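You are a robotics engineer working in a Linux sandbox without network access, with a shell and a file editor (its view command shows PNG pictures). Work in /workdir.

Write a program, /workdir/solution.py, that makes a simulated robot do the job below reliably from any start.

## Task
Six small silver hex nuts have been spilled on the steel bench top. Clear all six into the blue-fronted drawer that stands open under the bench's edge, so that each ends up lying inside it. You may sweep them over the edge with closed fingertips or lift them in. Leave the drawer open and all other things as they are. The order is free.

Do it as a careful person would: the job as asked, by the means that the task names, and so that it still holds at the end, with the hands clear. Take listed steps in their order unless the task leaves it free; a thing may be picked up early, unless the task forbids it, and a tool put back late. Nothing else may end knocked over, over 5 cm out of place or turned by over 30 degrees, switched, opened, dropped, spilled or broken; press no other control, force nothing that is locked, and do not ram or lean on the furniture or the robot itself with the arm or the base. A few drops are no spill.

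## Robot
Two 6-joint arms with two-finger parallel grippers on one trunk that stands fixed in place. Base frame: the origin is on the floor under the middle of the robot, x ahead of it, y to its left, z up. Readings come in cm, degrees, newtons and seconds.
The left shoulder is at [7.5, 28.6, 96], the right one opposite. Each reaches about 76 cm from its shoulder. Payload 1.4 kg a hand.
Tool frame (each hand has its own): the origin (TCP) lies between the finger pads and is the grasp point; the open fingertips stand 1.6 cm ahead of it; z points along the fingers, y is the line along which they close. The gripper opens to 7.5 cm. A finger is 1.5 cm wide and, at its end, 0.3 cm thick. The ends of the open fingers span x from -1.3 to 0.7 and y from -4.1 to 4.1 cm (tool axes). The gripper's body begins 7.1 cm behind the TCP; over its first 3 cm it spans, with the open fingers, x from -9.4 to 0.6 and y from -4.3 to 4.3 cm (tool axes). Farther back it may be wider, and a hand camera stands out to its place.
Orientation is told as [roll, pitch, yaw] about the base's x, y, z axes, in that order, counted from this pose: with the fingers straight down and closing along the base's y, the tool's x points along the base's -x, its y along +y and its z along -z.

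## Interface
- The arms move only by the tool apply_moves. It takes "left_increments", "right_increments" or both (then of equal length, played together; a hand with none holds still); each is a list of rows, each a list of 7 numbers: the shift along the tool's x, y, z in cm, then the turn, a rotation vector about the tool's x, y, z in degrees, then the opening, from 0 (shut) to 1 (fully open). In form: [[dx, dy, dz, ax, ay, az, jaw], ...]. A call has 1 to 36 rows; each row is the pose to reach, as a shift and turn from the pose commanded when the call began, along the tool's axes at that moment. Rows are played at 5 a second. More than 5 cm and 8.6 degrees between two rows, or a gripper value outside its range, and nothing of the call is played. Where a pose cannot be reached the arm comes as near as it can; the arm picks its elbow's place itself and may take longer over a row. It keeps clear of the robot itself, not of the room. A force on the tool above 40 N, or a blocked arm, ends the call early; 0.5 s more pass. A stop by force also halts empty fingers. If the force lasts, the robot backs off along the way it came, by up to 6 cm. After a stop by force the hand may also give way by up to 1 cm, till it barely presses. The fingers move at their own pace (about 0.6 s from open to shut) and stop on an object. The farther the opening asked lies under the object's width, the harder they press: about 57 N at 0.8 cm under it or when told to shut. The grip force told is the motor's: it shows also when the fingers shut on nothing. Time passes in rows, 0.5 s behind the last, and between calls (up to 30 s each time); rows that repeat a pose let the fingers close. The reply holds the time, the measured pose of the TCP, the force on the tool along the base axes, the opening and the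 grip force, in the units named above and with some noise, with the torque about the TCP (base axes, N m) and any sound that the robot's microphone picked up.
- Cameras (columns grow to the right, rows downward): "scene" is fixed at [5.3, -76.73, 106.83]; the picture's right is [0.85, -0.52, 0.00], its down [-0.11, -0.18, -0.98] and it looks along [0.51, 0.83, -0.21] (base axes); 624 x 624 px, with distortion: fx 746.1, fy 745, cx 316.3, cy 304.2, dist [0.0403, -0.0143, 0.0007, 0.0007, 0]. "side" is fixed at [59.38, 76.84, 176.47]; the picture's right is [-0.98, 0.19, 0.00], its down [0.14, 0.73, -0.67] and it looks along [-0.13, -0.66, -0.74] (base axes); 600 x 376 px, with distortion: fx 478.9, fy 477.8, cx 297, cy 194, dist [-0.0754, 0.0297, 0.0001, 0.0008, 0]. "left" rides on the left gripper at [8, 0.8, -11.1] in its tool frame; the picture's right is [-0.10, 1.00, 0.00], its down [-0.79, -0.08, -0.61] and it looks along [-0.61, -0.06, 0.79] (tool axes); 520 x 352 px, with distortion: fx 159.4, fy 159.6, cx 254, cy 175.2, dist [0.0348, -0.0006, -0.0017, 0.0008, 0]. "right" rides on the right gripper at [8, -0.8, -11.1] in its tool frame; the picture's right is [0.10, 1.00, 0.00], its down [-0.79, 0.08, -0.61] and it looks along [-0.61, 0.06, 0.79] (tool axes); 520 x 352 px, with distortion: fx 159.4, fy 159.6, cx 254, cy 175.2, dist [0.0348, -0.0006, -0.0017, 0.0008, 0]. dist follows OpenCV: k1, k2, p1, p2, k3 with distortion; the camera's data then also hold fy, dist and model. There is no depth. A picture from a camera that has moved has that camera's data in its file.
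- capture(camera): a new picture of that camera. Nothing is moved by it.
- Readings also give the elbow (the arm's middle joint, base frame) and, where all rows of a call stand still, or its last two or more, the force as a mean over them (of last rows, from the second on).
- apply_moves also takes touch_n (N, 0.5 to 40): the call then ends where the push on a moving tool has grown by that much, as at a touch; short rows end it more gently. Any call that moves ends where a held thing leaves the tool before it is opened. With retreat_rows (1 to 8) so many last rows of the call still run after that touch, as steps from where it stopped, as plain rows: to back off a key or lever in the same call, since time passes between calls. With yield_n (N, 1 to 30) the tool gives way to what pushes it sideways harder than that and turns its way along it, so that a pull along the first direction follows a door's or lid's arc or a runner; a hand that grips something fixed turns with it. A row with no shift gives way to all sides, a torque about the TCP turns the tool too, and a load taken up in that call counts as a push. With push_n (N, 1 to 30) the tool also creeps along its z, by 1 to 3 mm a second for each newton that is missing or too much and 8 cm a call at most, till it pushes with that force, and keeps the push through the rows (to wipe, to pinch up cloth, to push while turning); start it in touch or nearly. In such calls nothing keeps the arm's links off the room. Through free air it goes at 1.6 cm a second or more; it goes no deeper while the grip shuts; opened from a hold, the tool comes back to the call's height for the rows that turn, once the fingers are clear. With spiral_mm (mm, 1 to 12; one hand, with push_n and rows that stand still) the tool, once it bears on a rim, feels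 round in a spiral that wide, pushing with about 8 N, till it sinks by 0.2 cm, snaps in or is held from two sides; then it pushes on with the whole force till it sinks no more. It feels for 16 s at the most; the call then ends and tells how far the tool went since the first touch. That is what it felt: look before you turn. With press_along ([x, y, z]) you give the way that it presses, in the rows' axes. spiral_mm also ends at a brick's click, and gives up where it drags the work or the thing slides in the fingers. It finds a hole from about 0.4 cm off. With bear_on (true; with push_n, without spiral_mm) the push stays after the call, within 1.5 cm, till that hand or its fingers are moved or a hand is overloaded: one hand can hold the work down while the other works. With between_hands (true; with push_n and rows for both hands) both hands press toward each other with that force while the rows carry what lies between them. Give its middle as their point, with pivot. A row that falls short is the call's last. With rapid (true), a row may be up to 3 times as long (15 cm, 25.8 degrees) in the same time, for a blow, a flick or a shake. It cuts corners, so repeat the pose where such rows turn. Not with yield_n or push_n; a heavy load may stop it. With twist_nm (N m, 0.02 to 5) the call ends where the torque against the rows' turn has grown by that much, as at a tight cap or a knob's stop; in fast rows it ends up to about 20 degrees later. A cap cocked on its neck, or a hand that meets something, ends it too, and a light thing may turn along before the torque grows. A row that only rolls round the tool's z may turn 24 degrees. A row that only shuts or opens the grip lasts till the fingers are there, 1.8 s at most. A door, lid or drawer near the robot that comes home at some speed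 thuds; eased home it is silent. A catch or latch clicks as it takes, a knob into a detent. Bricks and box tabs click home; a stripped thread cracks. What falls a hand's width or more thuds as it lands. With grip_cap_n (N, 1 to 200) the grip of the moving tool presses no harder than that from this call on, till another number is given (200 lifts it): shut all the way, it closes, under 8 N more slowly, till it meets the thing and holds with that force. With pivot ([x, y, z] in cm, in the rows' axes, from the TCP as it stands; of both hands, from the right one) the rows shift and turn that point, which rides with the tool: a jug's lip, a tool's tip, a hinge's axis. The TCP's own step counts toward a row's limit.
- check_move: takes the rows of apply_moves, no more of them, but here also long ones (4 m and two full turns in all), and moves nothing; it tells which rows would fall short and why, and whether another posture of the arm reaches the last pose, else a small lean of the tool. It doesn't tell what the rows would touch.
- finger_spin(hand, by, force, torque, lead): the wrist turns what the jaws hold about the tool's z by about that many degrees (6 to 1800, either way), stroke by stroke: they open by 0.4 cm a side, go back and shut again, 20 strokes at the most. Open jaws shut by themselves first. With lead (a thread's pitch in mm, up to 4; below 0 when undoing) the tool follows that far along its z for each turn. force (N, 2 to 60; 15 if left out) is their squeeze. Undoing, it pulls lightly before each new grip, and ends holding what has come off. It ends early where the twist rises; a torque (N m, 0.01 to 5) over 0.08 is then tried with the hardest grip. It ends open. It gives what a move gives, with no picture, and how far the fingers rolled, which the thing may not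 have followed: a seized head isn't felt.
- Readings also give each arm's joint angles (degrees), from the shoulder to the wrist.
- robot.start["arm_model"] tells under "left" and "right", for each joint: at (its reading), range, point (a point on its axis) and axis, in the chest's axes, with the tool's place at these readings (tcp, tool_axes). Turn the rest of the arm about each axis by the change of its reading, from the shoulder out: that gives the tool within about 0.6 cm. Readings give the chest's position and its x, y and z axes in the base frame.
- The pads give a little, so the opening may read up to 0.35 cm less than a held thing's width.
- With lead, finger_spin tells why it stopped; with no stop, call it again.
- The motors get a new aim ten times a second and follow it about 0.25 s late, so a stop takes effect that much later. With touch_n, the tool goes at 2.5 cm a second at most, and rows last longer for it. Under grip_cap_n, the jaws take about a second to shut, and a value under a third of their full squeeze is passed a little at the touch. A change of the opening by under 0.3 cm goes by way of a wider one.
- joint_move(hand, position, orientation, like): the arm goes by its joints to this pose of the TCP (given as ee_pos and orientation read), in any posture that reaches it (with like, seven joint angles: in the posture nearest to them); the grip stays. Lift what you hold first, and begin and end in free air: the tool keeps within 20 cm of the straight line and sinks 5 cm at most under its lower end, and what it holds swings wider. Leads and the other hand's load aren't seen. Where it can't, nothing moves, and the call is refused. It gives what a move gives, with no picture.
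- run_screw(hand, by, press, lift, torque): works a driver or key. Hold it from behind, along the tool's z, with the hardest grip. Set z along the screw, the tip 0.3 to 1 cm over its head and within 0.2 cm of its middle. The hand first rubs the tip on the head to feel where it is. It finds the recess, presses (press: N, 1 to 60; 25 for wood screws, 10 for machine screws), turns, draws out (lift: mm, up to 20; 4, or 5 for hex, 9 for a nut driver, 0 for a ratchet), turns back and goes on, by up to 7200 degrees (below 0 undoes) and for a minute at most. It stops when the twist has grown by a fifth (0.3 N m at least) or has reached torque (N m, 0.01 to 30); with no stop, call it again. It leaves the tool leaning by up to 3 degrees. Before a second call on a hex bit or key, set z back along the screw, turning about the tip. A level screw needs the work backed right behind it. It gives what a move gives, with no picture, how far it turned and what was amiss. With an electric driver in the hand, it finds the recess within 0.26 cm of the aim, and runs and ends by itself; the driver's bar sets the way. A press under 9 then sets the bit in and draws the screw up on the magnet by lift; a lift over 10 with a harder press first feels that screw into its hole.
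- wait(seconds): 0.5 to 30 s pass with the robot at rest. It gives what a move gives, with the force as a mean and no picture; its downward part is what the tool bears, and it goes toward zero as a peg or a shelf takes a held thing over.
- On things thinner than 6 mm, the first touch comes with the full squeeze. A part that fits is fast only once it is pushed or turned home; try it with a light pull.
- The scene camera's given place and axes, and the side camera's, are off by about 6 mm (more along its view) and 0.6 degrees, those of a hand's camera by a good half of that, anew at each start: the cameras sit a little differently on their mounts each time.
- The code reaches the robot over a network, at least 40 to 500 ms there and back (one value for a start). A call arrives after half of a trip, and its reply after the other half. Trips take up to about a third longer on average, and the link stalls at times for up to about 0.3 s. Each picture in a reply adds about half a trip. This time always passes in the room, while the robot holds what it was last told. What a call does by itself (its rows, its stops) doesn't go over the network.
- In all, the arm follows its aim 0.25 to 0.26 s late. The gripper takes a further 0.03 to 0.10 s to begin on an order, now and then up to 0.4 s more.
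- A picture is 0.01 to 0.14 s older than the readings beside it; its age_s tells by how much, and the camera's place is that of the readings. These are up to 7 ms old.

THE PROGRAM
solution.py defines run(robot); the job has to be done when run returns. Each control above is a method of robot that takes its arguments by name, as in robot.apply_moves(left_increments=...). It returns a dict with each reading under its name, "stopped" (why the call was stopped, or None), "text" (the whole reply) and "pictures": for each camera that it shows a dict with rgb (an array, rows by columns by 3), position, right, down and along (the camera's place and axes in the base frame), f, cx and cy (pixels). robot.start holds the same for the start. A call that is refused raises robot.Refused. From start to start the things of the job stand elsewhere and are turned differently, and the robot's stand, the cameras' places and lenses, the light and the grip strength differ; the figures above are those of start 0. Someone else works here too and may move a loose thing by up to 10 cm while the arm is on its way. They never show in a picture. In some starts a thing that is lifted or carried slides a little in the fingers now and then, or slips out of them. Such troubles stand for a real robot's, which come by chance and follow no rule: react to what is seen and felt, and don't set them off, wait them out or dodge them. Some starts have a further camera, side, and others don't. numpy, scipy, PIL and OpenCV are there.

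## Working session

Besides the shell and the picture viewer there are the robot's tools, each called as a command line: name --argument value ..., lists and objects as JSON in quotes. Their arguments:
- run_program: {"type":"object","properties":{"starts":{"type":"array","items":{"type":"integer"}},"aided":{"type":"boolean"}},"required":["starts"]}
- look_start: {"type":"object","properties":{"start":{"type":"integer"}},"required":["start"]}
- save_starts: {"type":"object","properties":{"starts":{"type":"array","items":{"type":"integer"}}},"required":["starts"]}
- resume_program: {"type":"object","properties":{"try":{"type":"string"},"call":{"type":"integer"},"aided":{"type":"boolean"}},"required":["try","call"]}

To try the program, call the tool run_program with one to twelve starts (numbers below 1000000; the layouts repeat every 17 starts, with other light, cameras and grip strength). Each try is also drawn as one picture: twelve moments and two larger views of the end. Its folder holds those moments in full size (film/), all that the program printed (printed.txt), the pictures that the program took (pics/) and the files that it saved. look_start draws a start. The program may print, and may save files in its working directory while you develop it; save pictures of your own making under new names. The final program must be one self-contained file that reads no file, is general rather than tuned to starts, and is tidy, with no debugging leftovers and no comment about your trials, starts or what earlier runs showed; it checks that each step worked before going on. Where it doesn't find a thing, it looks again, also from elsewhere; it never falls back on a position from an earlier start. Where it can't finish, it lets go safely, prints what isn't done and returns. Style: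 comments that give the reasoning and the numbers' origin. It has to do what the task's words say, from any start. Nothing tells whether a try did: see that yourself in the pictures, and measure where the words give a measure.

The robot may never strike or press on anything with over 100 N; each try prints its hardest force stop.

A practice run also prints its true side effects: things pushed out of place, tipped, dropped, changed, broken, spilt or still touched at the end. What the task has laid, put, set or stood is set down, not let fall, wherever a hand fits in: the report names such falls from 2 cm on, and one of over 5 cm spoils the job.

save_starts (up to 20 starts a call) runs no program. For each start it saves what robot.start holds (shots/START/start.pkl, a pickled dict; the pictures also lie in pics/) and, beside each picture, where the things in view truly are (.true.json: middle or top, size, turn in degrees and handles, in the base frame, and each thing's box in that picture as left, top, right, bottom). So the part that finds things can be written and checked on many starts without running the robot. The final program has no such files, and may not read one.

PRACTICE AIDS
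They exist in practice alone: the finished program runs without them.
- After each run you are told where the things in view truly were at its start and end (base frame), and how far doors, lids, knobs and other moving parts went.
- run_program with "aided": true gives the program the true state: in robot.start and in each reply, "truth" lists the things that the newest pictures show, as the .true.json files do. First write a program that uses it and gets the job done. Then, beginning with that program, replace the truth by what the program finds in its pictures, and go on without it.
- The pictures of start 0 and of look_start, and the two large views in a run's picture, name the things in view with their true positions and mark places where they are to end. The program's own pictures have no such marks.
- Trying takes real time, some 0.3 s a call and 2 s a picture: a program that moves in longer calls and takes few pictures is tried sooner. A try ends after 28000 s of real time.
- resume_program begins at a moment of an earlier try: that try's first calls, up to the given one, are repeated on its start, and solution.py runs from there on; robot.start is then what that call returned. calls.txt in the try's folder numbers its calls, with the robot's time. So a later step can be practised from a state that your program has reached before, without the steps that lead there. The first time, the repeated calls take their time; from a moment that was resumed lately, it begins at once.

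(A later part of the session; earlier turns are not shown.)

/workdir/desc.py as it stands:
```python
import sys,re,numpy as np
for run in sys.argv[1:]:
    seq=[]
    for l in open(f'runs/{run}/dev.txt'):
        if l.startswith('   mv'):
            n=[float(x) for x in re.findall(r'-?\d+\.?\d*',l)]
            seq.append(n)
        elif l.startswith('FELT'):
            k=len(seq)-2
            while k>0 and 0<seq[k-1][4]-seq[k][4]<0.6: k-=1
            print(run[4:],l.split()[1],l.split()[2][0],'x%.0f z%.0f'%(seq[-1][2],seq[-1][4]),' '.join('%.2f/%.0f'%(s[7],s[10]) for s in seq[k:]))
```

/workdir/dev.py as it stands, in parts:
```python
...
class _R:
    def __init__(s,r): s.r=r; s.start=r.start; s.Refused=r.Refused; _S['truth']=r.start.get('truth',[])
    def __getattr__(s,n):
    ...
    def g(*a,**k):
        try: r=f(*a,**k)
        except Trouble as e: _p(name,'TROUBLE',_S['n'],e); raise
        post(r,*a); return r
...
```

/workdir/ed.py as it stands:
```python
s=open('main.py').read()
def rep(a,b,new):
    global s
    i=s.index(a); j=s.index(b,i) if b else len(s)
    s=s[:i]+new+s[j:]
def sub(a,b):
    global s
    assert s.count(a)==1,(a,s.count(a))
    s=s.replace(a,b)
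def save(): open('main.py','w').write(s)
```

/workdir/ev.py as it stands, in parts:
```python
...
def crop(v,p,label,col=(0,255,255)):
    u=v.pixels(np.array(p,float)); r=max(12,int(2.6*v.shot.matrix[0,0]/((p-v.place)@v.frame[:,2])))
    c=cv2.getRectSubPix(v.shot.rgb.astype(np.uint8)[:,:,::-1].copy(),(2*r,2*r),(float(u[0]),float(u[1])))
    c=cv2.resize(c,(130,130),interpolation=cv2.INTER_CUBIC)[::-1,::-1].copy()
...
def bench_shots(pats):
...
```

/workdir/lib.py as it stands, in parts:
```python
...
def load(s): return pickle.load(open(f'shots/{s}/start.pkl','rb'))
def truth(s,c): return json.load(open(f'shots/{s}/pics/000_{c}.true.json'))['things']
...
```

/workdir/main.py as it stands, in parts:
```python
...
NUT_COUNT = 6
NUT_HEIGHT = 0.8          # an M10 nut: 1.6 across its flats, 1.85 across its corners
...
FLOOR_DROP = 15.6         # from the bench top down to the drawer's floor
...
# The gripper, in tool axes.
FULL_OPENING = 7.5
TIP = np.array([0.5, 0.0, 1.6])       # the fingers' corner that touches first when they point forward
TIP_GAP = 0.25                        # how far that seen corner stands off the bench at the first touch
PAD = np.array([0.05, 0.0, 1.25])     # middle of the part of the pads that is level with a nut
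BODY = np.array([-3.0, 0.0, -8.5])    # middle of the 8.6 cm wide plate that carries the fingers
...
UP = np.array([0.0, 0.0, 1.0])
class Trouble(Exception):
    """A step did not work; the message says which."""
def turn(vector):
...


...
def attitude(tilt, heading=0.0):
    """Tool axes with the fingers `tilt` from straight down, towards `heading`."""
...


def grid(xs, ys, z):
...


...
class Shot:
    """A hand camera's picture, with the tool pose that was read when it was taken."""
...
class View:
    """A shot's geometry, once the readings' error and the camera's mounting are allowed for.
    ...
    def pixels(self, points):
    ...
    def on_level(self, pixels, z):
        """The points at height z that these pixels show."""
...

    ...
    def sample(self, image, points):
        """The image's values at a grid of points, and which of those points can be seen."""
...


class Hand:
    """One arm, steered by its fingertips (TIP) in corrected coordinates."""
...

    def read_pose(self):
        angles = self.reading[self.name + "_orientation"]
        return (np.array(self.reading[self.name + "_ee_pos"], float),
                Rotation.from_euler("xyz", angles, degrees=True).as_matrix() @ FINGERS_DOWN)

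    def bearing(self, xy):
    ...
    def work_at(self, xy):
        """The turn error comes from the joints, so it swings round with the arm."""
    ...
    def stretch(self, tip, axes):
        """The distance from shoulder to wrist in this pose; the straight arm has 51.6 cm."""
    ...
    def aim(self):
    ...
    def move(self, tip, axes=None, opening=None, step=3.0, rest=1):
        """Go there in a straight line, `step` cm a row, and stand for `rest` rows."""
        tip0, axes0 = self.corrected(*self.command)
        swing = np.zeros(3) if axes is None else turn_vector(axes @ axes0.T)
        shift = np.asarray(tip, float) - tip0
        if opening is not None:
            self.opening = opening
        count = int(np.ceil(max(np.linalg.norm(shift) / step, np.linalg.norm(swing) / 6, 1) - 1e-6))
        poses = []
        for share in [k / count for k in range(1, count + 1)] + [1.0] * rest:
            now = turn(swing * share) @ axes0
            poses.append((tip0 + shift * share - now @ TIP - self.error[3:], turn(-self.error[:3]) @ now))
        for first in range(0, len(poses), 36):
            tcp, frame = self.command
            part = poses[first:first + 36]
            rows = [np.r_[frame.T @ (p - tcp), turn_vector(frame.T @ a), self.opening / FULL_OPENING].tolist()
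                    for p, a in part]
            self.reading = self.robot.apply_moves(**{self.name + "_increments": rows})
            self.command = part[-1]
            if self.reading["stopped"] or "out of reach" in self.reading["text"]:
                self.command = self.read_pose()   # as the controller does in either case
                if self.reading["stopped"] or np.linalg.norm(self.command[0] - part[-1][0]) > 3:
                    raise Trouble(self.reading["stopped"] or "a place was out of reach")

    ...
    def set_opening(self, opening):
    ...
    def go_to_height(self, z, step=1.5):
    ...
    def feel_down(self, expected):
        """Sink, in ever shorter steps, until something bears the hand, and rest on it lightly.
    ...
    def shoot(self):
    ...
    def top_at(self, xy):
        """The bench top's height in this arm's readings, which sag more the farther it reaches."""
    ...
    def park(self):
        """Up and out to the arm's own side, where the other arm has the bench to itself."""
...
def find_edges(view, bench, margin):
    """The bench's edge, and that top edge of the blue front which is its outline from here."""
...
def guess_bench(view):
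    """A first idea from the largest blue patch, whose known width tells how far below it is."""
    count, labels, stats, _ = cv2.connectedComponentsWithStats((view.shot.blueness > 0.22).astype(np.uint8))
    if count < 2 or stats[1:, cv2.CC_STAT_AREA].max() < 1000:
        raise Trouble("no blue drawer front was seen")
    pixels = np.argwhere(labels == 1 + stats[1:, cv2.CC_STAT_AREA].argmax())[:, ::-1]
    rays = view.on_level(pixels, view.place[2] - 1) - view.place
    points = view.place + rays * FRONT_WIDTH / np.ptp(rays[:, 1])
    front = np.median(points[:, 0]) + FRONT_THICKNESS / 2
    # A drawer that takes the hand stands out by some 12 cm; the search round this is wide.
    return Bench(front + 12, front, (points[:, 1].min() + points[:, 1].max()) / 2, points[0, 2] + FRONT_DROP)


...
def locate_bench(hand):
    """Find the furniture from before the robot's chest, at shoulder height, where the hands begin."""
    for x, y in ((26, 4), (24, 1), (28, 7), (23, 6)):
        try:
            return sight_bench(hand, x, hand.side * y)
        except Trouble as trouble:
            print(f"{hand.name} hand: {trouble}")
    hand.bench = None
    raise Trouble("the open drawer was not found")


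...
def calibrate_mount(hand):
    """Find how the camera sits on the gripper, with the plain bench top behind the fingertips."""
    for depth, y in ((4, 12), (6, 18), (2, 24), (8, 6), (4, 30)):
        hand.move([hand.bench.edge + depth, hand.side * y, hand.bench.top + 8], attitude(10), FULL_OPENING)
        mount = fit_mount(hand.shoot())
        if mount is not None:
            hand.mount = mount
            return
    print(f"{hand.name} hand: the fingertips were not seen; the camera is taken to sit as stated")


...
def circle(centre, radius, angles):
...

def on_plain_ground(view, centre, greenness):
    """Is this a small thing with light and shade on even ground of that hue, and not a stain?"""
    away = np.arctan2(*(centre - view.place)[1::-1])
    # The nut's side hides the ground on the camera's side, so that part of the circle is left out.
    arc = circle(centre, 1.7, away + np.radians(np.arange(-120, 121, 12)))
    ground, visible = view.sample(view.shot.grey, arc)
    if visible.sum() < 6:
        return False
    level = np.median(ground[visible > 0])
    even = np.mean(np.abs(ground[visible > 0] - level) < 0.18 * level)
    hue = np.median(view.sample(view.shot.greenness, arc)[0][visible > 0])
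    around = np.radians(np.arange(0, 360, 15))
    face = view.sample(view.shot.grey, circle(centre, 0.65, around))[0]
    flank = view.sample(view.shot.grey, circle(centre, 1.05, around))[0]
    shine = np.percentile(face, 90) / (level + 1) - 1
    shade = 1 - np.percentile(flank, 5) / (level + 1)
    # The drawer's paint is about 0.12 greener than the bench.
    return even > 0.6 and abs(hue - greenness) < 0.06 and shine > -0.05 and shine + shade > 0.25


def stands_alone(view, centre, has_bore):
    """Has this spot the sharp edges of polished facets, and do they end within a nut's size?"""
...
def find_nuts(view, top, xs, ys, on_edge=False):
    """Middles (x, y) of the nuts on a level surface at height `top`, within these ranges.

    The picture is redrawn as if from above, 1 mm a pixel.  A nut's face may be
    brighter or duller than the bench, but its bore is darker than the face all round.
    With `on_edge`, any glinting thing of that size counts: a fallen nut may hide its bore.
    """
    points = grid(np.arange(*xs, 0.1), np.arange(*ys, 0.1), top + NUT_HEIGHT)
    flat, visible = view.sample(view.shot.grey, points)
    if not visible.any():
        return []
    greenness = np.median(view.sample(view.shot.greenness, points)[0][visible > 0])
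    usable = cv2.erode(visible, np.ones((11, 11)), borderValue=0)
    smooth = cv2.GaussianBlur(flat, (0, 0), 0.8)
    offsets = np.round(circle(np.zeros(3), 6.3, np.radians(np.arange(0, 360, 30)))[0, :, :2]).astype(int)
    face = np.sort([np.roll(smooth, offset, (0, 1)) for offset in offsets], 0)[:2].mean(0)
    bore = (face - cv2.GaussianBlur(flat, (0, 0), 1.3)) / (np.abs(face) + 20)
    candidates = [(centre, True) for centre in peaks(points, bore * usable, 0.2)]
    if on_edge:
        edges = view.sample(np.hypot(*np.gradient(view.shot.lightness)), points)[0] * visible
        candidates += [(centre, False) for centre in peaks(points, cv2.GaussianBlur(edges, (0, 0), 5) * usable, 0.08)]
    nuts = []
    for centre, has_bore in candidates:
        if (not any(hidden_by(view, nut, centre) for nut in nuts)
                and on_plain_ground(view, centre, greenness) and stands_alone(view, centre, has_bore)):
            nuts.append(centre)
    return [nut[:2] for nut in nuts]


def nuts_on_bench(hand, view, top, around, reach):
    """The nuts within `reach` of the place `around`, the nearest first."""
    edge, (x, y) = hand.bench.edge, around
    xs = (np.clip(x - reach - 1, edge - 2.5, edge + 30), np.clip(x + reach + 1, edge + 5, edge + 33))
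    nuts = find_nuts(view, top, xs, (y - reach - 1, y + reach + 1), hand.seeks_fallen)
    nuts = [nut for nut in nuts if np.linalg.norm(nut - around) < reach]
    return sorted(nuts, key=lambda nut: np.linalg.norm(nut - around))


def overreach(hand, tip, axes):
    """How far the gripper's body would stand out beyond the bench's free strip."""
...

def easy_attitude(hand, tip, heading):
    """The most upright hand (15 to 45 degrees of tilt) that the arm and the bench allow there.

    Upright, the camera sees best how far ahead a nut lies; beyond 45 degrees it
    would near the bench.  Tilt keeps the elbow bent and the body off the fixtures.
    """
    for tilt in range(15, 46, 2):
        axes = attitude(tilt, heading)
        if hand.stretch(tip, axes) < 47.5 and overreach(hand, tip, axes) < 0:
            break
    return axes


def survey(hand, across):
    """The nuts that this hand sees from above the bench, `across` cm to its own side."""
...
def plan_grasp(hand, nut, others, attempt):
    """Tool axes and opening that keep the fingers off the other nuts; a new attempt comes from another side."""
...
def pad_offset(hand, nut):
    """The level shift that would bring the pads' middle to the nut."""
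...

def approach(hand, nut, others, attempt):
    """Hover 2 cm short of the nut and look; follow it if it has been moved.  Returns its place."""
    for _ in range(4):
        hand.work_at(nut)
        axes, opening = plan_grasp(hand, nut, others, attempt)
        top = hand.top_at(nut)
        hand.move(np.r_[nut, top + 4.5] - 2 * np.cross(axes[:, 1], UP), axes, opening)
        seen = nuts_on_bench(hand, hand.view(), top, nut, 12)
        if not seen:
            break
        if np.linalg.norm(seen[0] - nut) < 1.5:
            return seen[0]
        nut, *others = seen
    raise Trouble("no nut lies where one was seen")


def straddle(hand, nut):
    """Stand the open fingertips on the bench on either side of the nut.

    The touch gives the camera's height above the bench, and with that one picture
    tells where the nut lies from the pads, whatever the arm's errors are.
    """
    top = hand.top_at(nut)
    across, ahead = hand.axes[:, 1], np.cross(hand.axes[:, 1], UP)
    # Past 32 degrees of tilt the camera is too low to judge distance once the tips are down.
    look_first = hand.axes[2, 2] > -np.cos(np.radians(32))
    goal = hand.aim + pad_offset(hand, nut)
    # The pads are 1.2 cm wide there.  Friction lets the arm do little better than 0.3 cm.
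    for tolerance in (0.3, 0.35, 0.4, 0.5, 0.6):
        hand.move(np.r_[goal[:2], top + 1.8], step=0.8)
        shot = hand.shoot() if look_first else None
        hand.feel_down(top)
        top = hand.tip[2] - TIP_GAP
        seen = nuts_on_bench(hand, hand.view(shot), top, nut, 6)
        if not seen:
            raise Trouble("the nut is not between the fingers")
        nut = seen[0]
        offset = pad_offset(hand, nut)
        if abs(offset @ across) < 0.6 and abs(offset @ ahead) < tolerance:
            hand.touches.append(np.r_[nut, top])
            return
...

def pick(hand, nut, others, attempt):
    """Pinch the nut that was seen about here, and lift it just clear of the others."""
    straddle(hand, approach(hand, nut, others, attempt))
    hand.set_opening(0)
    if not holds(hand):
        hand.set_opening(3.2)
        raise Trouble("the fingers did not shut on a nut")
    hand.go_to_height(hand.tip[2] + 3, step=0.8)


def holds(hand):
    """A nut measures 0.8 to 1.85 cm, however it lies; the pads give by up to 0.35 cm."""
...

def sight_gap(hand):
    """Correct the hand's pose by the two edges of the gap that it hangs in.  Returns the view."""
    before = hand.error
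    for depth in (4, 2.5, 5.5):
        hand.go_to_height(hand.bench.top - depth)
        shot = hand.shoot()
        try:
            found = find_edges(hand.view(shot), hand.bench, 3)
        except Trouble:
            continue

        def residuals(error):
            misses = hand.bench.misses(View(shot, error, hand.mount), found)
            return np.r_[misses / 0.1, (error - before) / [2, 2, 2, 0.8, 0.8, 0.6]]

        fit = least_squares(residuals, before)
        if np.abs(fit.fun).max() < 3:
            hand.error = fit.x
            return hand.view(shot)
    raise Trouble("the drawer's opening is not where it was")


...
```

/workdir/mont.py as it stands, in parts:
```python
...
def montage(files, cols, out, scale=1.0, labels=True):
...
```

```bash
cd /workdir && cat > why.py <<'E'
from ev import *
def why(s,v,f,near):
    top=f['top']; points=M.grid(np.arange(*f['xs'],.1),np.arange(*f['ys'],.1),top+.8)
    flat,vis=v.sample(v.shot.grey,points); g=np.median(v.sample(v.shot.greenness,points)[0][vis>0])
    sm=cv2.GaussianBlur(flat,(0,0),.8); off=np.round(M.circle(np.zeros(3),6.3,np.radians(np.arange(0,360,30)))[0,:,:2]).astype(int)
    face=np.sort([np.roll(sm,o,(0,1)) for o in off],0)[:2].mean(0); bore=(face-cv2.GaussianBlur(flat,(0,0),1.3))/(abs(face)+20)
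    bore*=(np.linalg.norm(points[...,:2]-near,axis=-1)<2.2)*cv2.erode(vis,np.ones((11,11)))
    k=np.unravel_index(bore.argmax(),bore.shape); c=points[k]
    print(s['run'],s['n'],c,'bore %.2f'%bore[k],M.on_plain_ground(v,c,g),M.stands_alone(v,c,True),'elev %.0f'%np.degrees(np.arcsin((v.place-c)[2]/np.linalg.norm(v.place-c))),len(f['nuts']))
    return [crop(v,c,str(s['n'])),cv2.resize(cv2.cvtColor(cv2.getRectSubPix(flat.clip(0,255).astype(np.uint8),(52,52),(float(k[1]),float(k[0]))),8)[::-1,::-1],(130,130))]
if __name__=='__main__':
    ims=[]
    for s,v,f,T in bench_shots([sys.argv[1]]):
        if int(sys.argv[2])<=s['n']<=int(sys.argv[3]) and 'survey' not in s['who']: ims+=why(s,v,f,np.array([float(a) for a in sys.argv[4:6]]))
    montage(ims,8,'v/a.png',1.3)
E
python3 why.py 009_start4 279 410 61.8 -19.1
```

```text
009_start4 279 [ 62.25 -19.1   83.34] bore 0.45 True True elev 28 1
009_start4 281 [ 61.55 -19.    83.6 ] bore 0.36 True True elev 27 1
009_start4 293 [ 61.55 -19.1   83.58] bore 0.31 False True elev 25 0
009_start4 309 [ 62.25 -19.1   83.34] bore 0.51 True True elev 28 1
009_start4 311 [ 61.65 -19.    83.61] bore 0.31 True True elev 26 1
009_start4 323 [ 61.65 -19.2   83.59] bore 0.33 False True elev 25 0
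009_start4 339 [ 62.35 -19.2   83.34] bore 0.50 True True elev 28 1
009_start4 341 [ 61.65 -19.1   83.58] bore 0.27 False True elev 26 0
009_start4 370 [ 62.35 -19.2   83.34] bore 0.54 True True elev 28 1
009_start4 372 [ 61.65 -19.    83.58] bore 0.30 False True elev 26 1
009_start4 384 [ 61.65 -19.1   83.56] bore 0.44 True True elev 24 1
009_start4 397 [ 61.65 -19.    83.57] bore 0.37 True True elev 25 1
```

View /workdir/v/a.png

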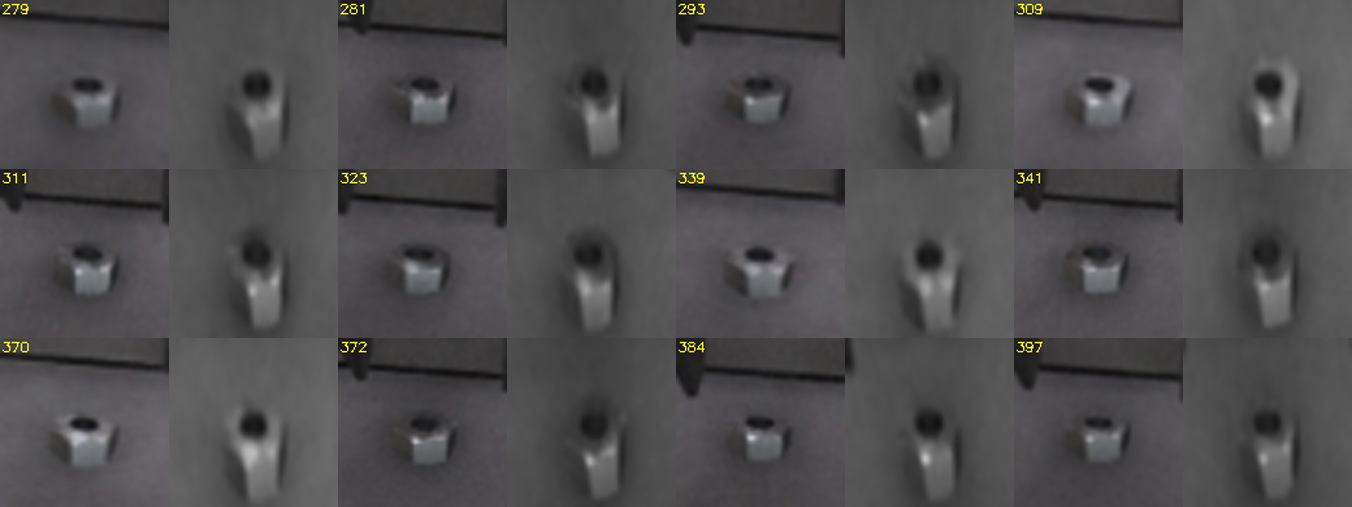

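```bash
cd /workdir && python3 ev.py '009*' '008*' && python3 - <<'E'
from ed import *
rep('''    around = np.radians(np.arange(0, 360, 15))''','''    # The drawer's paint''','')
sub(''' and shine > -0.05 and shine + shade > 0.25''','')
sub('''Is this a small thing with light and shade on even ground of that hue, and not a stain?''','''Is the ground round this spot even and of that hue?''')
save()
E
python3 ev.py '009*' '008*';  cp v/a.png v/b.png;  python3 ev.py '009*' '008*' E; python3 mont.py v/c.png 1 1 v/b.png v/a.png
```

```text
375 shots tp 597 fp 5 miss 4
375 shots tp 602 fp 11 miss 0
375 shots tp 623 fp 11 miss 0
```

View /workdir/v/c.png

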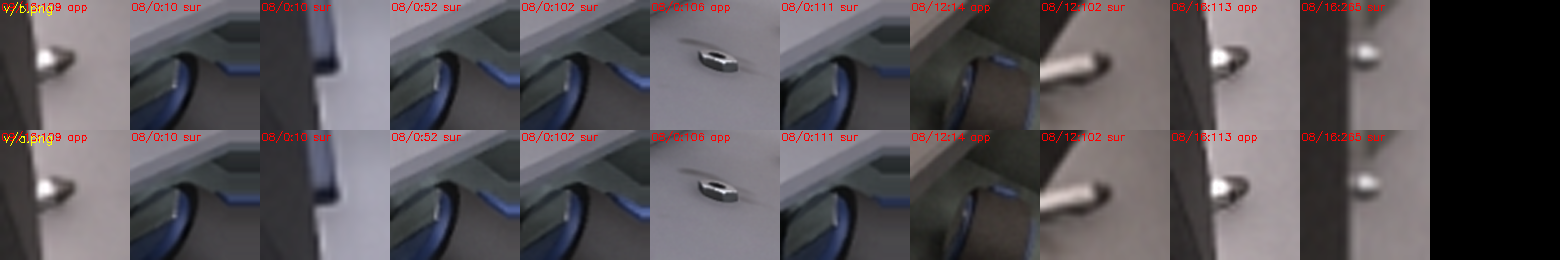

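```bash
cd /workdir && python3 - <<'E'
from ed import *
# ground test
rep('''def on_plain_ground(''','''    away = np''','''def on_plain_ground(view, centre, usual_grey, usual_greenness):
    """Is the ground round this spot even, and like the rest of the surface?"""
''')
sub('''abs(hue - greenness) < 0.06''','''level > 0.55 * usual_grey and abs(hue - usual_greenness) < 0.06''')
sub('''    greenness = np.median(view.sample(view.shot.greenness, points)[0][visible > 0])
''','''    usual = [np.median(values[visible > 0]) for values in (flat, view.sample(view.shot.greenness, points)[0])]
''')
sub('on_plain_ground(view, centre, greenness)','on_plain_ground(view, centre, *usual)')
sub('edge - 2.5, edge + 30','edge - 1.2, edge + 30')
# refusals
sub('''            self.reading = self.robot.apply_moves(**{self.name + "_increments": rows})
''','''            try:
                self.reading = self.robot.apply_moves(**{self.name + "_increments": rows})
            except self.robot.Refused as refusal:
                raise Trouble(f"a move was refused: {refusal}") from refusal
''')
rep('''def approach(''','''def pick(''','''def approach(hand, nut, others, attempt):
    """Hover short of the nut and look; follow it if it has been moved.  Returns the view and its pixel."""
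    for _ in range(4):
        hand.work_at(nut)
        axes, opening = plan_grasp(hand, nut, others, attempt)
        top = hand.top_at(nut)
        short = 2 + max(0, shortfall(hand, np.r_[nut, top + 4.5], axes) + 1)
        hand.move(np.r_[nut, top + 4.5] - short * np.cross(axes[:, 1], UP), axes, opening)
        view = hand.view()
        seen = nuts_on_bench(hand, view, top, nut, 12)
        if not seen:
            break
        if np.linalg.norm(seen[0] - nut) < 1.5:
            return view, view.pixels(np.r_[seen[0], top + NUT_HEIGHT])
        nut, *others = seen
    raise Trouble("no nut lies where one was seen")


def straddle(hand, view, pixel):
    """Stand the open fingertips on the bench on either side of the nut that this pixel shows.

    The touch gives the camera's height above the bench, and with that one picture
    tells where the nut lies from the pads, whatever the arm's errors are.
    """
    axes, top = hand.axes, hand.top_at(hand.tip[:2])
    across, ahead = axes[:, 1], np.cross(axes[:, 1], UP)
    # Past 32 degrees of tilt the camera is too low to judge distance once the tips are down.
    look_first = axes[2, 2] > -np.cos(np.radians(32))
    # On its way down the soft arm drifts about 0.3 cm ahead of its aim.
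    goal = hand.aim + pad_offset(hand, view.on_level(pixel, top + NUT_HEIGHT)[0, :2]) - 0.3 * ahead
    # The pads are 1.2 cm wide there.  Friction lets the arm do little better than 0.3 cm.
    for tolerance in (0.3, 0.35, 0.4, 0.5, 0.6):
        goal -= max(0, shortfall(hand, np.r_[goal[:2], top], axes)) * ahead
        hand.move(np.r_[goal[:2], top + 1.8], step=0.8)
        shot = hand.shoot() if look_first else None
        hand.feel_down(top)
        top = hand.tip[2] - TIP_GAP
        nut = view.on_level(pixel, top + NUT_HEIGHT)[0, :2]
        closer = hand.view(shot)
        # Where a finger hides the nut, the last sighting stands.
        for nut in nuts_on_bench(hand, closer, top, nut, 2.5)[:1]:
            view, pixel = closer, closer.pixels(np.r_[nut, top + NUT_HEIGHT])
        offset = pad_offset(hand, nut)
        if abs(offset @ across) < 0.6 and abs(offset @ ahead) < tolerance:
            hand.touches.append(np.r_[nut, top])
            return
        # Coming in the same way again makes friction leave the hand equally far from its aim.
        goal += offset
        hand.go_to_height(top + 3)
        hand.move(np.r_[goal[:2], top + 4.5] - 2 * ahead, step=1)
    raise Trouble("the fingers could not be set round the nut")


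''')
sub('''def easy_attitude(''','''def shortfall(hand, tip, axes):
    """By how much this pose asks too much: an almost straight arm, or most of the spare room at the back."""
    return max(hand.stretch(tip, axes) - 50.5, overreach(hand, tip, axes) - 1.2)


def easy_attitude(''')
sub('''    straddle(hand, approach(hand, nut, others, attempt))''','''    straddle(hand, *approach(hand, nut, others, attempt))''')
rep('''def sight_gap(''',None,'''class Row:
    """The row of nuts on the drawer's floor; spots are in cm to the left of the drawer's middle."""

    def __init__(self):
        self.taken = []
        self.count = 0

    def free_spot(self, side, seen=()):
        """The first spot from this hand's side with 3.2 cm of room for nut and fingers, else the roomiest.

        The row ends before the tape measure on the right, and on the left where the
        camera would near the drawer's wall.  `seen` may add nuts that fell in.
        """
        others = self.taken + [s for s in seen if all(abs(s - spot) > 1.5 for spot in self.taken)]
        spots = np.arange(-6.5, 12.1, 0.1)[::-side]
        return max(spots, key=lambda spot: min([3.2] + [abs(spot - other) for other in others]))


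def sight_gap(hand):
    """Refine the hand's pose by the two edges of the gap that it hangs in.  Returns the view.

    If they are not made out, the pose stays: it is good to 0.5 cm and the way down is felt.
    """
    shot, before = hand.shoot(), hand.error
    try:
        found = find_edges(hand.view(shot), hand.bench, 3)
    except Trouble:
        return hand.view(shot)

    def residuals(error):
        misses = hand.bench.misses(View(shot, error, hand.mount), found)
        return np.r_[misses / 0.1, (error - before) / [1.5, 1.5, 1.5, 0.5, 0.5, 0.5]]

    fit = least_squares(residuals, before)
    if np.abs(fit.fun).max() < 3:
        hand.error = fit.x
    return hand.view(shot)


def nuts_in_drawer(view, bench):
    return find_nuts(view, bench.top - FLOOR_DROP, (bench.front, bench.edge + 3),
                     (bench.middle - 25, bench.middle + 25))


def set_down(hand, row):
    """Carry the nut to the drawer and let go of it on the floor.

    The gap is about 12 cm wide.  Turned sideways, the gripper takes 8.6 cm of it
    and its camera rides along it; a lean towards the robot spares the wrist's range.
    """
    bench = hand.bench
    axes = turn([0, -10, 0]) @ attitude(15, -90 * hand.side)
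    x = (bench.edge + bench.front) / 2 - (axes @ (BODY - TIP))[0]
    y = bench.middle + row.free_spot(hand.side)
    floor = bench.top - FLOOR_DROP
    # The way stays low over the bench until the drawer is below, so a slipping nut is not lost.
    hand.work_at([x, y])
    hand.move([bench.edge + 2, y, bench.top + 3], axes, step=2)
    hand.move([x - 1, y, bench.top + 2.5], step=2)
    hand.go_to_height(bench.top - 4)
    lying = nuts_in_drawer(sight_gap(hand), bench)
    spot = row.free_spot(hand.side, [nut[1] - bench.middle for nut in lying if abs(nut[0] - x) < 3])
    hand.move([x, bench.middle + spot, bench.top - 5], axes, step=1.2)
    hand.feel_down(floor)
    if not holds(hand):
        raise Trouble("the nut slipped out on the way")
    row.taken.append(spot)
    if hand.tip[2] > floor + 2:
        raise Trouble("something is in the way in the drawer")
    # Just off the floor, the opening fingers cannot drag the drawer along its runners.
    hand.go_to_height(hand.tip[2] + 0.3)
    hand.set_opening(RELEASE_OPENING)
    row.count += 1


def withdraw(hand):
    """Come straight up; a nut that is still held is laid back on the bench."""
    bench = hand.bench
    hand.go_to_height(max(hand.aim[2], bench.top + 5))
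    if holds(hand):
        back = np.array([bench.edge + 6, hand.aim[1], bench.top + 4])
        hand.move(back, easy_attitude(hand, back, hand.bearing(back)), step=2)
        hand.feel_down(hand.top_at(back[:2]))
        hand.set_opening(RELEASE_OPENING)
        hand.go_to_height(bench.top + 5)


# ---------------------------------------------------------------- the whole job

def clear_side(hand, across, row):
    """Put away the nuts on this hand's half of the bench, looking afresh for each.

    The nearest goes first, so that none lies in the way of the next.
    """
    failures = []

    def attempts(nut):
        return sum(np.linalg.norm(nut - failure) < 2.5 for failure in failures)

    while row.count < NUT_COUNT and len(failures) < 12:
        nuts = survey(hand, across)
        # The halves overlap by as much as the two arms' readings may disagree.
        mine = [nut for nut in nuts if hand.side * nut[1] > -2 and attempts(nut) < 3]
        if not mine:
            break
        nut = min(mine, key=lambda nut: (attempts(nut), nut[0]))
        try:
            pick(hand, nut, [other for other in nuts if other is not nut], attempts(nut))
            set_down(hand, row)
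        except Trouble as trouble:
            hand.report(trouble)
            failures.append(nut)
        withdraw(hand)


def count_in_drawer(hand):
    """How many nuts the camera sees from straight above the gap."""
    bench = hand.bench
    tip = np.array([bench.edge + 1, bench.middle + hand.side * 3, bench.top + 4])
    hand.work_at(tip)
    hand.move(tip, attitude(10), FULL_OPENING)
    return len(nuts_in_drawer(hand.view(), bench))


def stand_clear(hand):
    """Empty the hand and park it; a move that is stopped is taken up again."""
    for _ in range(3):
        try:
            if hand.bench is not None:
                withdraw(hand)
            hand.park()
            return
        except Trouble as trouble:
            hand.report(trouble)


def run(robot):
    hands = [Hand(robot, "left"), Hand(robot, "right")]
    row, seen = Row(), 0
    for hand in hands:
        stand_clear(hand)
    # One round does the job.  If a nut is left over, the others look for it harder and from elsewhere.
    for across, harder in ((13, False), (13, True), (28, True), (5, True)):
        for hand in hands:
            hand.seeks_fallen = harder
            try:
                locate_bench(hand)
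                clear_side(hand, across, row)
                seen = count_in_drawer(hand)
            except Trouble as trouble:
                hand.report(trouble)
            stand_clear(hand)
        if row.count == NUT_COUNT or harder and seen >= NUT_COUNT:
            print(f"Done: {row.count} nuts were set down in the drawer, and {seen} are seen in it.")
            return
    print(f"Not done: of {NUT_COUNT} nuts, {row.count} were set down in the drawer and {seen} are seen in it.")
''')
sub('''FULL_OPENING = 7.5
''','''FULL_OPENING = 7.5
RELEASE_OPENING = 3.2                 # frees a nut by 0.7 cm a side
''')
sub('hand.set_opening(3.2)','hand.set_opening(RELEASE_OPENING)')
sub('''    def read_pose(self):''','''    def report(self, message):
        print(f"{self.name} hand: {message}")

    def read_pose(self):''')
sub('''            print(f"{hand.name} hand: {trouble}")''','''            hand.report(trouble)''')
sub('''    print(f"{hand.name} hand: the fingertips were not seen; the camera is taken to sit as stated")''','''    hand.report("the fingertips were not seen; the camera is taken to sit as stated")''')
save()
E
python3 ev.py '009*' '008*' E
```

```text
375 shots tp 623 fp 10 miss 0
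```

save_starts --starts '[17,18,19,20,21,22,23,24,25,26,27,28,29,30,31,32,33,34,35,36]'

```text
shots/17: start.pkl, pics/000_scene.true.json, pics/000_right.true.json, pics/000_left.true.json, pics/000_side.true.json
shots/18: start.pkl, pics/000_scene.true.json, pics/000_right.true.json, pics/000_left.true.json, pics/000_side.true.json
shots/19: start.pkl, pics/000_scene.true.json, pics/000_right.true.json, pics/000_left.true.json, pics/000_side.true.json
shots/20: start.pkl, pics/000_scene.true.json, pics/000_right.true.json, pics/000_left.true.json, pics/000_side.true.json
shots/21: start.pkl, pics/000_scene.true.json, pics/000_right.true.json, pics/000_left.true.json, pics/000_side.true.json
shots/22: start.pkl, pics/000_scene.true.json, pics/000_right.true.json, pics/000_left.true.json, pics/000_side.true.json
shots/23: start.pkl, pics/000_scene.true.json, pics/000_right.true.json, pics/000_left.true.json, pics/000_side.true.json
shots/24: start.pkl, pics/000_scene.true.json, pics/000_right.true.json, pics/000_left.true.json, pics/000_side.true.json
shots/25: start.pkl, pics/000_scene.true.json, pics/000_right.true.json, pics/000_left.true.json, pics/000_side.true.json
shots/26: start.pkl, pics/000_scene.true.json, pics/000_right.true.json, pics/000_left.true.json, pics/000_side.true.json
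shots/27: start.pkl, pics/000_scene.true.json, pics/000_right.true.json, pics/000_left.true.json, pics/000_side.true.json
shots/28: start.pkl, pics/000_scene.true.json, pics/000_right.true.json, pics/000_left.true.json, pics/000_side.true.json
shots/29: start.pkl, pics/000_scene.true.json, pics/000_right.true.json, pics/000_left.true.json, pics/000_side.true.json
shots/30: start.pkl, pics/000_scene.true.json, pics/000_right.true.json, pics/000_left.true.json, pics/000_side.true.json
shots/31: start.pkl, pics/000_scene.true.json, pics/000_right.true.json, pics/000_left.true.json, pics/000_side.true.json
shots/32: start.pkl, pics/000_scene.true.json, pics/000_right.true.json, pics/000_left.true.json, pics/000_side.true.json
shots/33: start.pkl, pics/000_scene.true.json, pics/000_right.true.json, pics/000_left.true.json, pics/000_side.true.json
shots/34: start.pkl, pics/000_scene.true.json, pics/000_right.true.json, pics/000_left.true.json, pics/000_side.true.json
shots/35: start.pkl, pics/000_scene.true.json, pics/000_right.true.json, pics/000_left.true.json, pics/000_side.true.json
shots/36: start.pkl, pics/000_scene.true.json, pics/000_right.true.json, pics/000_left.true.json, pics/000_side.true.json
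```

```bash
cd /workdir && cp v/a.png v/b.png; cat > t2.py <<'E'
from lib import *
import main as M
from mont import montage
class R:
    def __init__(s,st): s.start=st
rows=[];ims=[]
for n in range(37):
    st=load(n)
    for c in('left','right'):
        h=M.Hand(R(st),c); sh=M.Shot(st['pictures'][c],*h.read_pose(),h.width)
        T=[t for k in st['pictures'] for t in truth(n,k)]
        d=[t for t in T if t['name']=='left bench drawer' and 'centre' in t and t['centre'][2]>69][0]['centre']
        cnt,lab,stats,_=cv2.connectedComponentsWithStats((sh.blueness>0.22).astype(np.uint8)); k=1+stats[1:,4].argmax()
        b=M.guess_bench(h.view(sh))
        rows.append([n,h.side,np.median(sh.blueness),np.median(sh.blueness[lab==k]),stats[k,4],np.sort(stats[1:,4])[-2],b.front-(d[0]-12.8),b.middle-d[1],b.top-82,np.median(sh.grey),*h.tip,st['chest position'][2]])
        ims.append(st['pictures'][c]['rgb'][:,:,::-1].copy())
A=np.array(rows); print(np.percentile(A,[0,5,50,95,100],axis=0)[:,2:])
o=np.argsort(A[:,2]); print(A[o[[0,1,2,-3,-2,-1]]][:,:10]); g=np.argsort(A[:,9])
montage([ims[k] for k in [o[0],o[1],g[0],o[-2],o[-1],g[-1]]],3,'v/a.png',0.9)
E
python3 t2.py;  python3 - <<'E'
import cv2,numpy as np
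a=cv2.imread('/workdir/v/a.png');b=cv2.imread('/workdir/v/b.png')[:,:a.shape[1]]
cv2.imwrite('/workdir/v/c.png',np.vstack([a,b]))
E
```

```text
[[  -0.15    0.29 1831.     17.     -2.48 -111.73  -48.97   67.67   24.13  -47.62   96.55   95.98]
 [  -0.12    0.29 2510.3    26.     -1.31  -12.42  -25.77   83.92   24.61  -46.38   96.67   95.98]
 [  -0.05    0.38 4997.5   421.      0.04    0.25   -0.59  102.67   28.88    0.25   96.88   96.  ]
 [   0.02    0.44 6947.05 2124.4     3.      3.82    1.    122.12   31.95   20.84  101.2    96.02]
 [   0.04    0.47 7580.   3494.     27.19    9.29    2.17  130.33   35.04   44.23  101.8    96.02]]
[[  17.     -1.     -0.15    0.29 4068.    698.      0.04   -0.18   -1.54  111.  ]
 [  17.      1.     -0.15    0.31 3522.    124.     -0.97    2.72   -1.01   92.  ]
 [  36.      1.     -0.14    0.29 6578.     96.     -1.03   -1.3     0.76   88.  ]
 [  26.     -1.      0.03    0.41 3147.    929.      1.66    0.39   -0.19   76.83]
 [   0.      1.      0.03    0.45 5401.    101.     -1.66    3.01   -0.23  122.67]
 [   5.     -1.      0.04    0.47 3556.   3494.      1.69   -1.41  -11.1    87.  ]]
```

View /workdir/v/c.png

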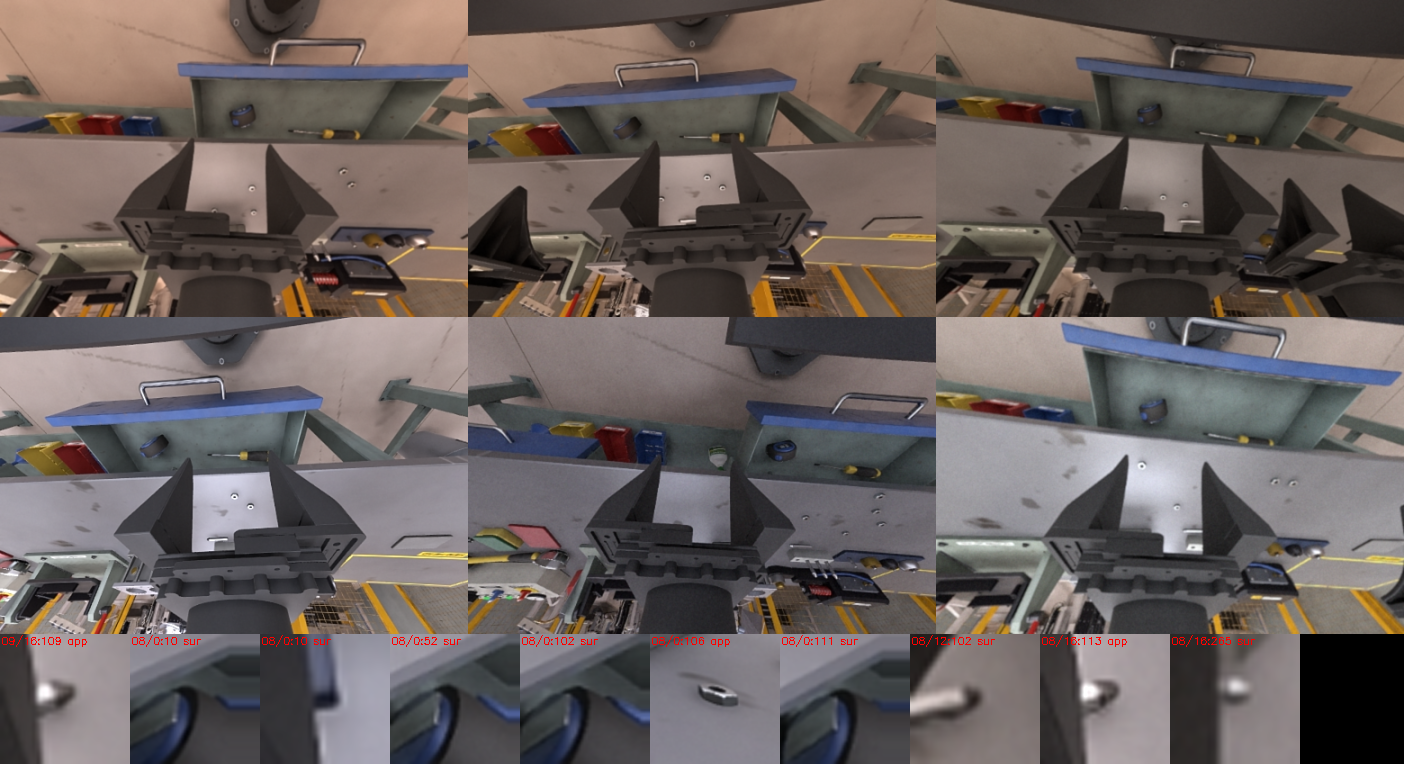

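```bash
cd /workdir && python3 - <<'E'
from ed import *
sub('''    count, labels, stats, _ = cv2.connectedComponentsWithStats((view.shot.blueness > 0.22).astype(np.uint8))
''','''    # Whatever the camera's colour cast, the paint is about 0.43 bluer than the picture's median.
    blue = view.shot.blueness > np.median(view.shot.blueness) + 0.27
    count, labels, stats, _ = cv2.connectedComponentsWithStats(blue.astype(np.uint8))
''')
save()
s=open('dev.py').read()
s=s.replace("s.start=r.start;","s.start={**(_pk.load(open('/workdir/shots/0/start.pkl','rb')) if 'arm_model' not in r.start else {}),**r.start};")
open('dev.py','w').write(s)
E
grep -E '^ *(189|190|191|192)\b' runs/006_start0/calls.txt | cut -c1-150; cat main.py dev.py > solution.py
```

```text
189 319.7 s apply_moves
190 322.3 s apply_moves
191 323.6 s apply_moves
192 326.0 s apply_moves
```

resume_program --try "runs/006_start0" --call 191 --aided true

```text
start 0: the program ran to its end; ended at 2500 s after 1345 calls; force stops 0; side effects: nut was dropped, not set down; nut was let fall 20 cm into its place; picture: runs/011_start0/film.png
truly, at the start (base frame, cm): nut middle [64.1, -14.6, 82.4], turned 67.0 degrees; left bench drawer top [50.0, -5.0, 66.4], turned -90.0 degrees; nut middle [63.3, -26.8, 82.4], turned 128.0 degrees; nut middle [53.4, -16.4, 82.4], turned 39.0 degrees; nut middle [56.7, -9.6, 82.4], turned -60.0 degrees; nut middle [47.2, 5.3, 82.4], turned 145.0 degrees; nut middle [51.7, 9.6, 82.4], turned 152.0 degrees; left bench drawer middle [40.6, -5.0, 70.0], slid to 16.0 (shut 0.0, open 38.0); tape measure middle [38.0, -19.0, 69.7], turned -70.0 degrees; flat screwdriver middle [44.0, 7.0, 67.9], turned -93.0 degrees; pliers middle [52.2, 6.8, 67.2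], turned -85.0 degrees; socket middle [49.0, -17.0, 67.8], turned -90.0 degrees
truly, at the end (base frame, cm): nut middle [64.1, -14.6, 82.4], turned 67.0 degrees; left bench drawer top [50.0, -5.0, 66.4], turned -90.0 degrees; nut middle [36.9, -11.4, 67.2], turned 145.0 degrees; nut middle [35.9, -9.0, 66.8], turned 30.0 degrees; nut middle [34.4, -10.7, 66.8], turned 11.0 degrees; nut middle [35.8, 7.5, 66.8], turned 91.0 degrees; nut middle [35.7, 4.8, 66.8], turned 93.0 degrees; tape measure middle [38.0, -19.0, 69.7], turned -70.0 degrees; socket middle [49.0, -17.0, 67.8], turned -90.0 degrees; left bench drawer middle [40.6, -5.0, 70.0], slid to 15.96 (shut 0.0, open 38.0); flat screwdriver middle [44.0, 7.0, 67.9], turned -93.0 degrees
truly, parts that move: left bench drawer slides from 0 (shut) to 380 (open) mm: 160 at the start, 159.6 to 160 on the way, 159.6 at the end; cradle lock lever turns from 0 (shut) to 80 (open) degrees: 0 at the start, 0 to 0 on the way, 0 at the end
left hand: no nut lies where one was seen
right hand: the fingers could not be set round the nut
right hand: no surface was felt where one was seen
right hand: no surface was felt where one was seen
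right hand: no surface was felt where one was seen
right hand: the fingers could not be set round the nut
right hand: no surface was felt where one was seen
right hand: something is in the way in the drawer
right hand: something is in the way in the drawer
right hand: no surface was felt where one was seen
right hand: something is in the way in the drawer
right hand: something is in the way in the drawer
right hand: no surface was felt where one was seen
right hand: no surface was felt where one was seen
right hand: no surface was felt where one was seen
right hand: no nut lies where one was seen
right hand: no surface was felt where one was seen
right hand: no surface was felt where one was seen
right hand: no surface was felt where one was seen
right hand: no surface was felt where one was seen
right hand: no surface was felt where one was seen
right hand: no surface was felt where one was seen
right hand: no surface was felt where one was seen
right hand: no surface was felt where one was seen
Not done: of 6 nuts, 2 were set down in the drawer and 2 are seen in it.
```

```bash
cd /workdir && f(){ grep -v '   mv' runs/$1/dev.txt | sed 's/array//g; s/  */ /g' | cut -c1-100; }; f 011_start0 | sed -n 1,16p;  f 011_start0 | grep -E 'PICKED|DONE|COUNT|BENCH|set_down' | head -30;  f 011_start0 | grep SURVEY | cut -d' ' -f3- | uniq | head -14; python3 desc.py 011_start0 | head -5
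```

```text
MOUNT [-0.84 -0.12 0.65]
BENCH left [40.17 28.33 -3.89 82.03] [-2.54 -2. 1.14]
SURVEY 12 left [[39.8, -6.2], [71.0, 17.3]]
pick TROUBLE 14 no nut lies where one was seen
SURVEY 19 left []
COUNT 21 left 3
MOUNT [-0.01 -0.2 -0.23]
BENCH right [39.93 28.03 -3.67 82.27] [-2.23 1.39 -3.83]
SURVEY 33 right [[54.6, -15.6], [65.8, -14.6]]
NEAR 35 right top 82.27 2 [ 54.33 -15.2 ] off [0.87 0.63] tilt 18
FELT 47 right [ 53.99 -15.4 82.73] rel top 0.47 [([55.6, -25.7, 82.8], 81.6)]
NEAR 48 right top 82.48 1 [ 53.76 -14.78] off [-0.36 0.66] tilt 20
FELT 53 right [ 52.97 -14.91 85.79] rel top 3.53 [([55.6, -25.7, 82.8], 81.6)]
NEAR 54 right top 85.54 1 [ 51.12 -15.98] off [-2.39 -0.5 ] tilt 19
FELT 76 right [ 51.3 -15.72 82.67] rel top 0.41 [([55.6, -25.7, 82.8], 81.6)]
NEAR 77 right top 82.42 1 [ 53.97 -14.93] off [2.48 0.01] tilt 20
BENCH left [40.17 28.33 -3.89 82.03] [-2.54 -2. 1.14]
COUNT 21 left 3
BENCH right [39.93 28.03 -3.67 82.27] [-2.23 1.39 -3.83]
PICKED 368 right w 1.51 tip [ 52.97 -15.52 85.77] [([52.7, -16.0, 85.5], 2)]
set_down TROUBLE 379 something is in the way in the drawer
PICKED 416 right w 1.51 tip [46.36 -5.16 85.79] [([46.3, -6.4, 85.4], 2)]
set_down TROUBLE 427 something is in the way in the drawer
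PICKED 515 right w 1.72 tip [47.01 -1.47 85.97] [([46.8, -3.0, 85.5], 2)]
set_down TROUBLE 526 something is in the way in the drawer
PICKED 580 right w 1.72 tip [46.09 1.89 85.98] [([46.2, 0.5, 85.3], 2)]
set_down TROUBLE 591 something is in the way in the drawer
COUNT 654 right 3
BENCH left [40.22 28.38 -3.79 82.07] [-2.49 -2.18 1.15]
PICKED 695 left w 1.51 tip [46.73 4.97 83.92] [([46.6, 4.5, 84.4], 2)]
DONE 716 left
COUNT 723 left 2
BENCH right [39.94 28.05 -3.62 82.3 ] [-2.21 1.25 -3.82]
PICKED 911 right w 1.87 tip [ 55.35 -25.35 85.85] [([55.1, -25.5, 86.0], 92)]
DONE 935 right
COUNT 986 right 2
BENCH left [40.18 28.35 -3.78 82.04] [-2.51 -2.1 1.18]
COUNT 1000 left 2
BENCH right [39.93 28.04 -3.59 82.23] [-2.22 1.39 -3.82]
COUNT 1159 right 2
BENCH left [40.14 28.31 -3.85 82.04] [-2.53 -1.97 1.17]
COUNT 1173 left 2
BENCH right [39.96 28.08 -3.65 82.27] [-2.21 1.32 -3.77]
COUNT 1343 right 2
left [[39.8, -6.2], [71.0, 17.3]]
left []
right [[54.6, -15.6], [65.8, -14.6]]
right [[54.6, -15.4], [57.2, -25.3], [65.8, -14.4]]
right [[54.5, -15.4], [57.2, -25.2], [65.8, -14.4]]
right [[54.5, -15.3], [56.1, -25.7], [65.7, -14.3]]
right [[54.5, -15.4], [57.2, -25.2], [65.8, -14.4]]
right [[54.5, -15.4], [57.1, -25.2], [65.8, -14.4]]
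right [[54.6, -15.5], [57.2, -25.3], [65.8, -14.5]]
right [[47.4, -5.6], [65.6, -14.5]]
right [[47.8, -2.3], [65.6, -14.4]]
right [[47.8, -2.5], [65.5, -14.6]]
right [[47.6, 0.6], [65.6, -14.5]]
right [[65.6, -14.4], [47.7, 3.8]]
start0 47 r x53 z81 2.15/2 2.00/2 1.91/2 2.01/1 2.06/2 2.03/2 2.00/2 2.03/2 2.14/2 2.34/3 2.70/5 1.84/2
start0 53 r x53 z84 1.52/-1 1.95/1 1.34/-1
start0 76 r x50 z81 1.36/0 1.69/2 1.86/2 1.93/1 1.91/2 1.97/1 1.88/2 1.85/2 1.89/1 1.89/2 1.90/1 1.89/2 1.89/2 1.94/2 1.83/1 1.89/2 1.98/1 2.21/4 2.59/5 1.74/2
start0 82 r x53 z84 1.53/-0 1.93/1 1.32/-0
start0 88 r x50 z87 1.39/-2 1.84/2 1.20/-2
```

```bash
cd /workdir && cat > desc2.py <<'E'
import sys,re,glob,numpy as np
np.set_printoptions(precision=2,suppress=True,linewidth=200)
free=[];ends=[];rows=[]
for pat in sys.argv[1:]:
  for f in sorted(glob.glob(f'runs/{pat}/dev.txt')):
    seq=[]; L={'l':[], 'r':[]}; U={'l':[], 'r':[]}
    for l in open(f):
        if l.startswith('   mv'):
            n=[float(x) for x in re.findall(r'-?\d+\.?\d*',l)]; seq.append(n)
            if len(seq)>1 and n[4]-seq[-2][4]>2.5 and n[2:4]==seq[-2][2:4] and seq[-2][4]>78: U[l.split()[2]].append(n[7])
        elif l.startswith('FELT'):
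            k=len(seq)-2
            while k>0 and 0<seq[k-1][4]-seq[k][4]<1.3 and seq[k][2:4]==seq[k-1][2:4]: k-=1
            S=np.array(seq[k:-1]); z=S[:,4]+S[:,7]
            for i in range(1,len(S)):
                if z[i]>z[-1]+0.3: free.append([S[i,7],S[i,10],(z[i-1]-z[i])/(S[i-1,4]-S[i,4]),z[i]>78]); 
                if z[i]>z[-1]+0.3 and z[i]>78: L[l.split()[2][0]].append(S[i,7])
            ends.append([S[-1,7],S[-1,10],z[-1]>78])
    print(f[5:-8],*[f"{h} down {np.median(L[h]):.2f} max {max(L[h]):.2f} up {np.median(U[h]):.2f}" for h in 'lr' if L[h] and U[h]])
F=np.array(free);E=np.array(ends)
for b in(1,0):
    print('bench' if b else 'drawer',(F[:,3]==b).sum()); print(np.percentile(F[F[:,3]==b,:3],[0,1,50,99,100],axis=0).T); print(np.percentile(E[E[:,2]==b,:2],[0,5,50,95,100],axis=0).T)
E
python3 desc2.py '008*' '009*'
```

```text
008_start0 l down 0.71 max 0.86 up -1.05 r down 0.85 max 0.99 up -0.93
008_start12 l down 0.66 max 0.90 up -0.54 r down 0.68 max 0.86 up -1.04
008_start16 l down 0.54 max 0.83 up -0.93 r down 0.78 max 0.94 up -1.14
008_start5 l down 0.64 max 0.80 up -0.99 r down 0.69 max 0.94 up -1.02
009_start1 l down 0.84 max 1.02 up -0.86 r down 0.87 max 1.06 up -1.00
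009_start14 l down 0.80 max 0.90 up -1.05 r down 0.55 max 0.70 up -0.93
009_start16 l down 0.60 max 0.91 up -0.84 r down 0.81 max 0.98 up -1.34
009_start3 l down 0.86 max 1.19 up -0.89 r down 0.66 max 0.84 up -0.59
009_start4 l down 0.79 max 1.13 up -0.77 r down 0.75 max 1.00 up -1.27
009_start8 l down 0.80 max 1.06 up -1.02 r down 0.82 max 0.94 up -1.27
bench 345
[[ 0.23  0.37  0.75  1.09  1.19]
 [-0.4  -0.07  1.5   2.86  3.2 ]
 [-0.1  -0.05  0.75  1.46  1.6 ]]
[[ 1.22  1.41  1.71  1.83  1.86]
 [ 3.3   4.6   6.8   8.89 10.  ]]
drawer 553
[[-0.02  0.03  0.29  0.57  0.64]
 [-0.4   0.2   1.9   3.55  4.  ]
 [ 0.65  0.72  1.01  1.27  1.43]]
[[ 0.34  0.63  0.83  1.13  1.21]
 [ 7.7   8.09 10.   14.22 18.2 ]]
```

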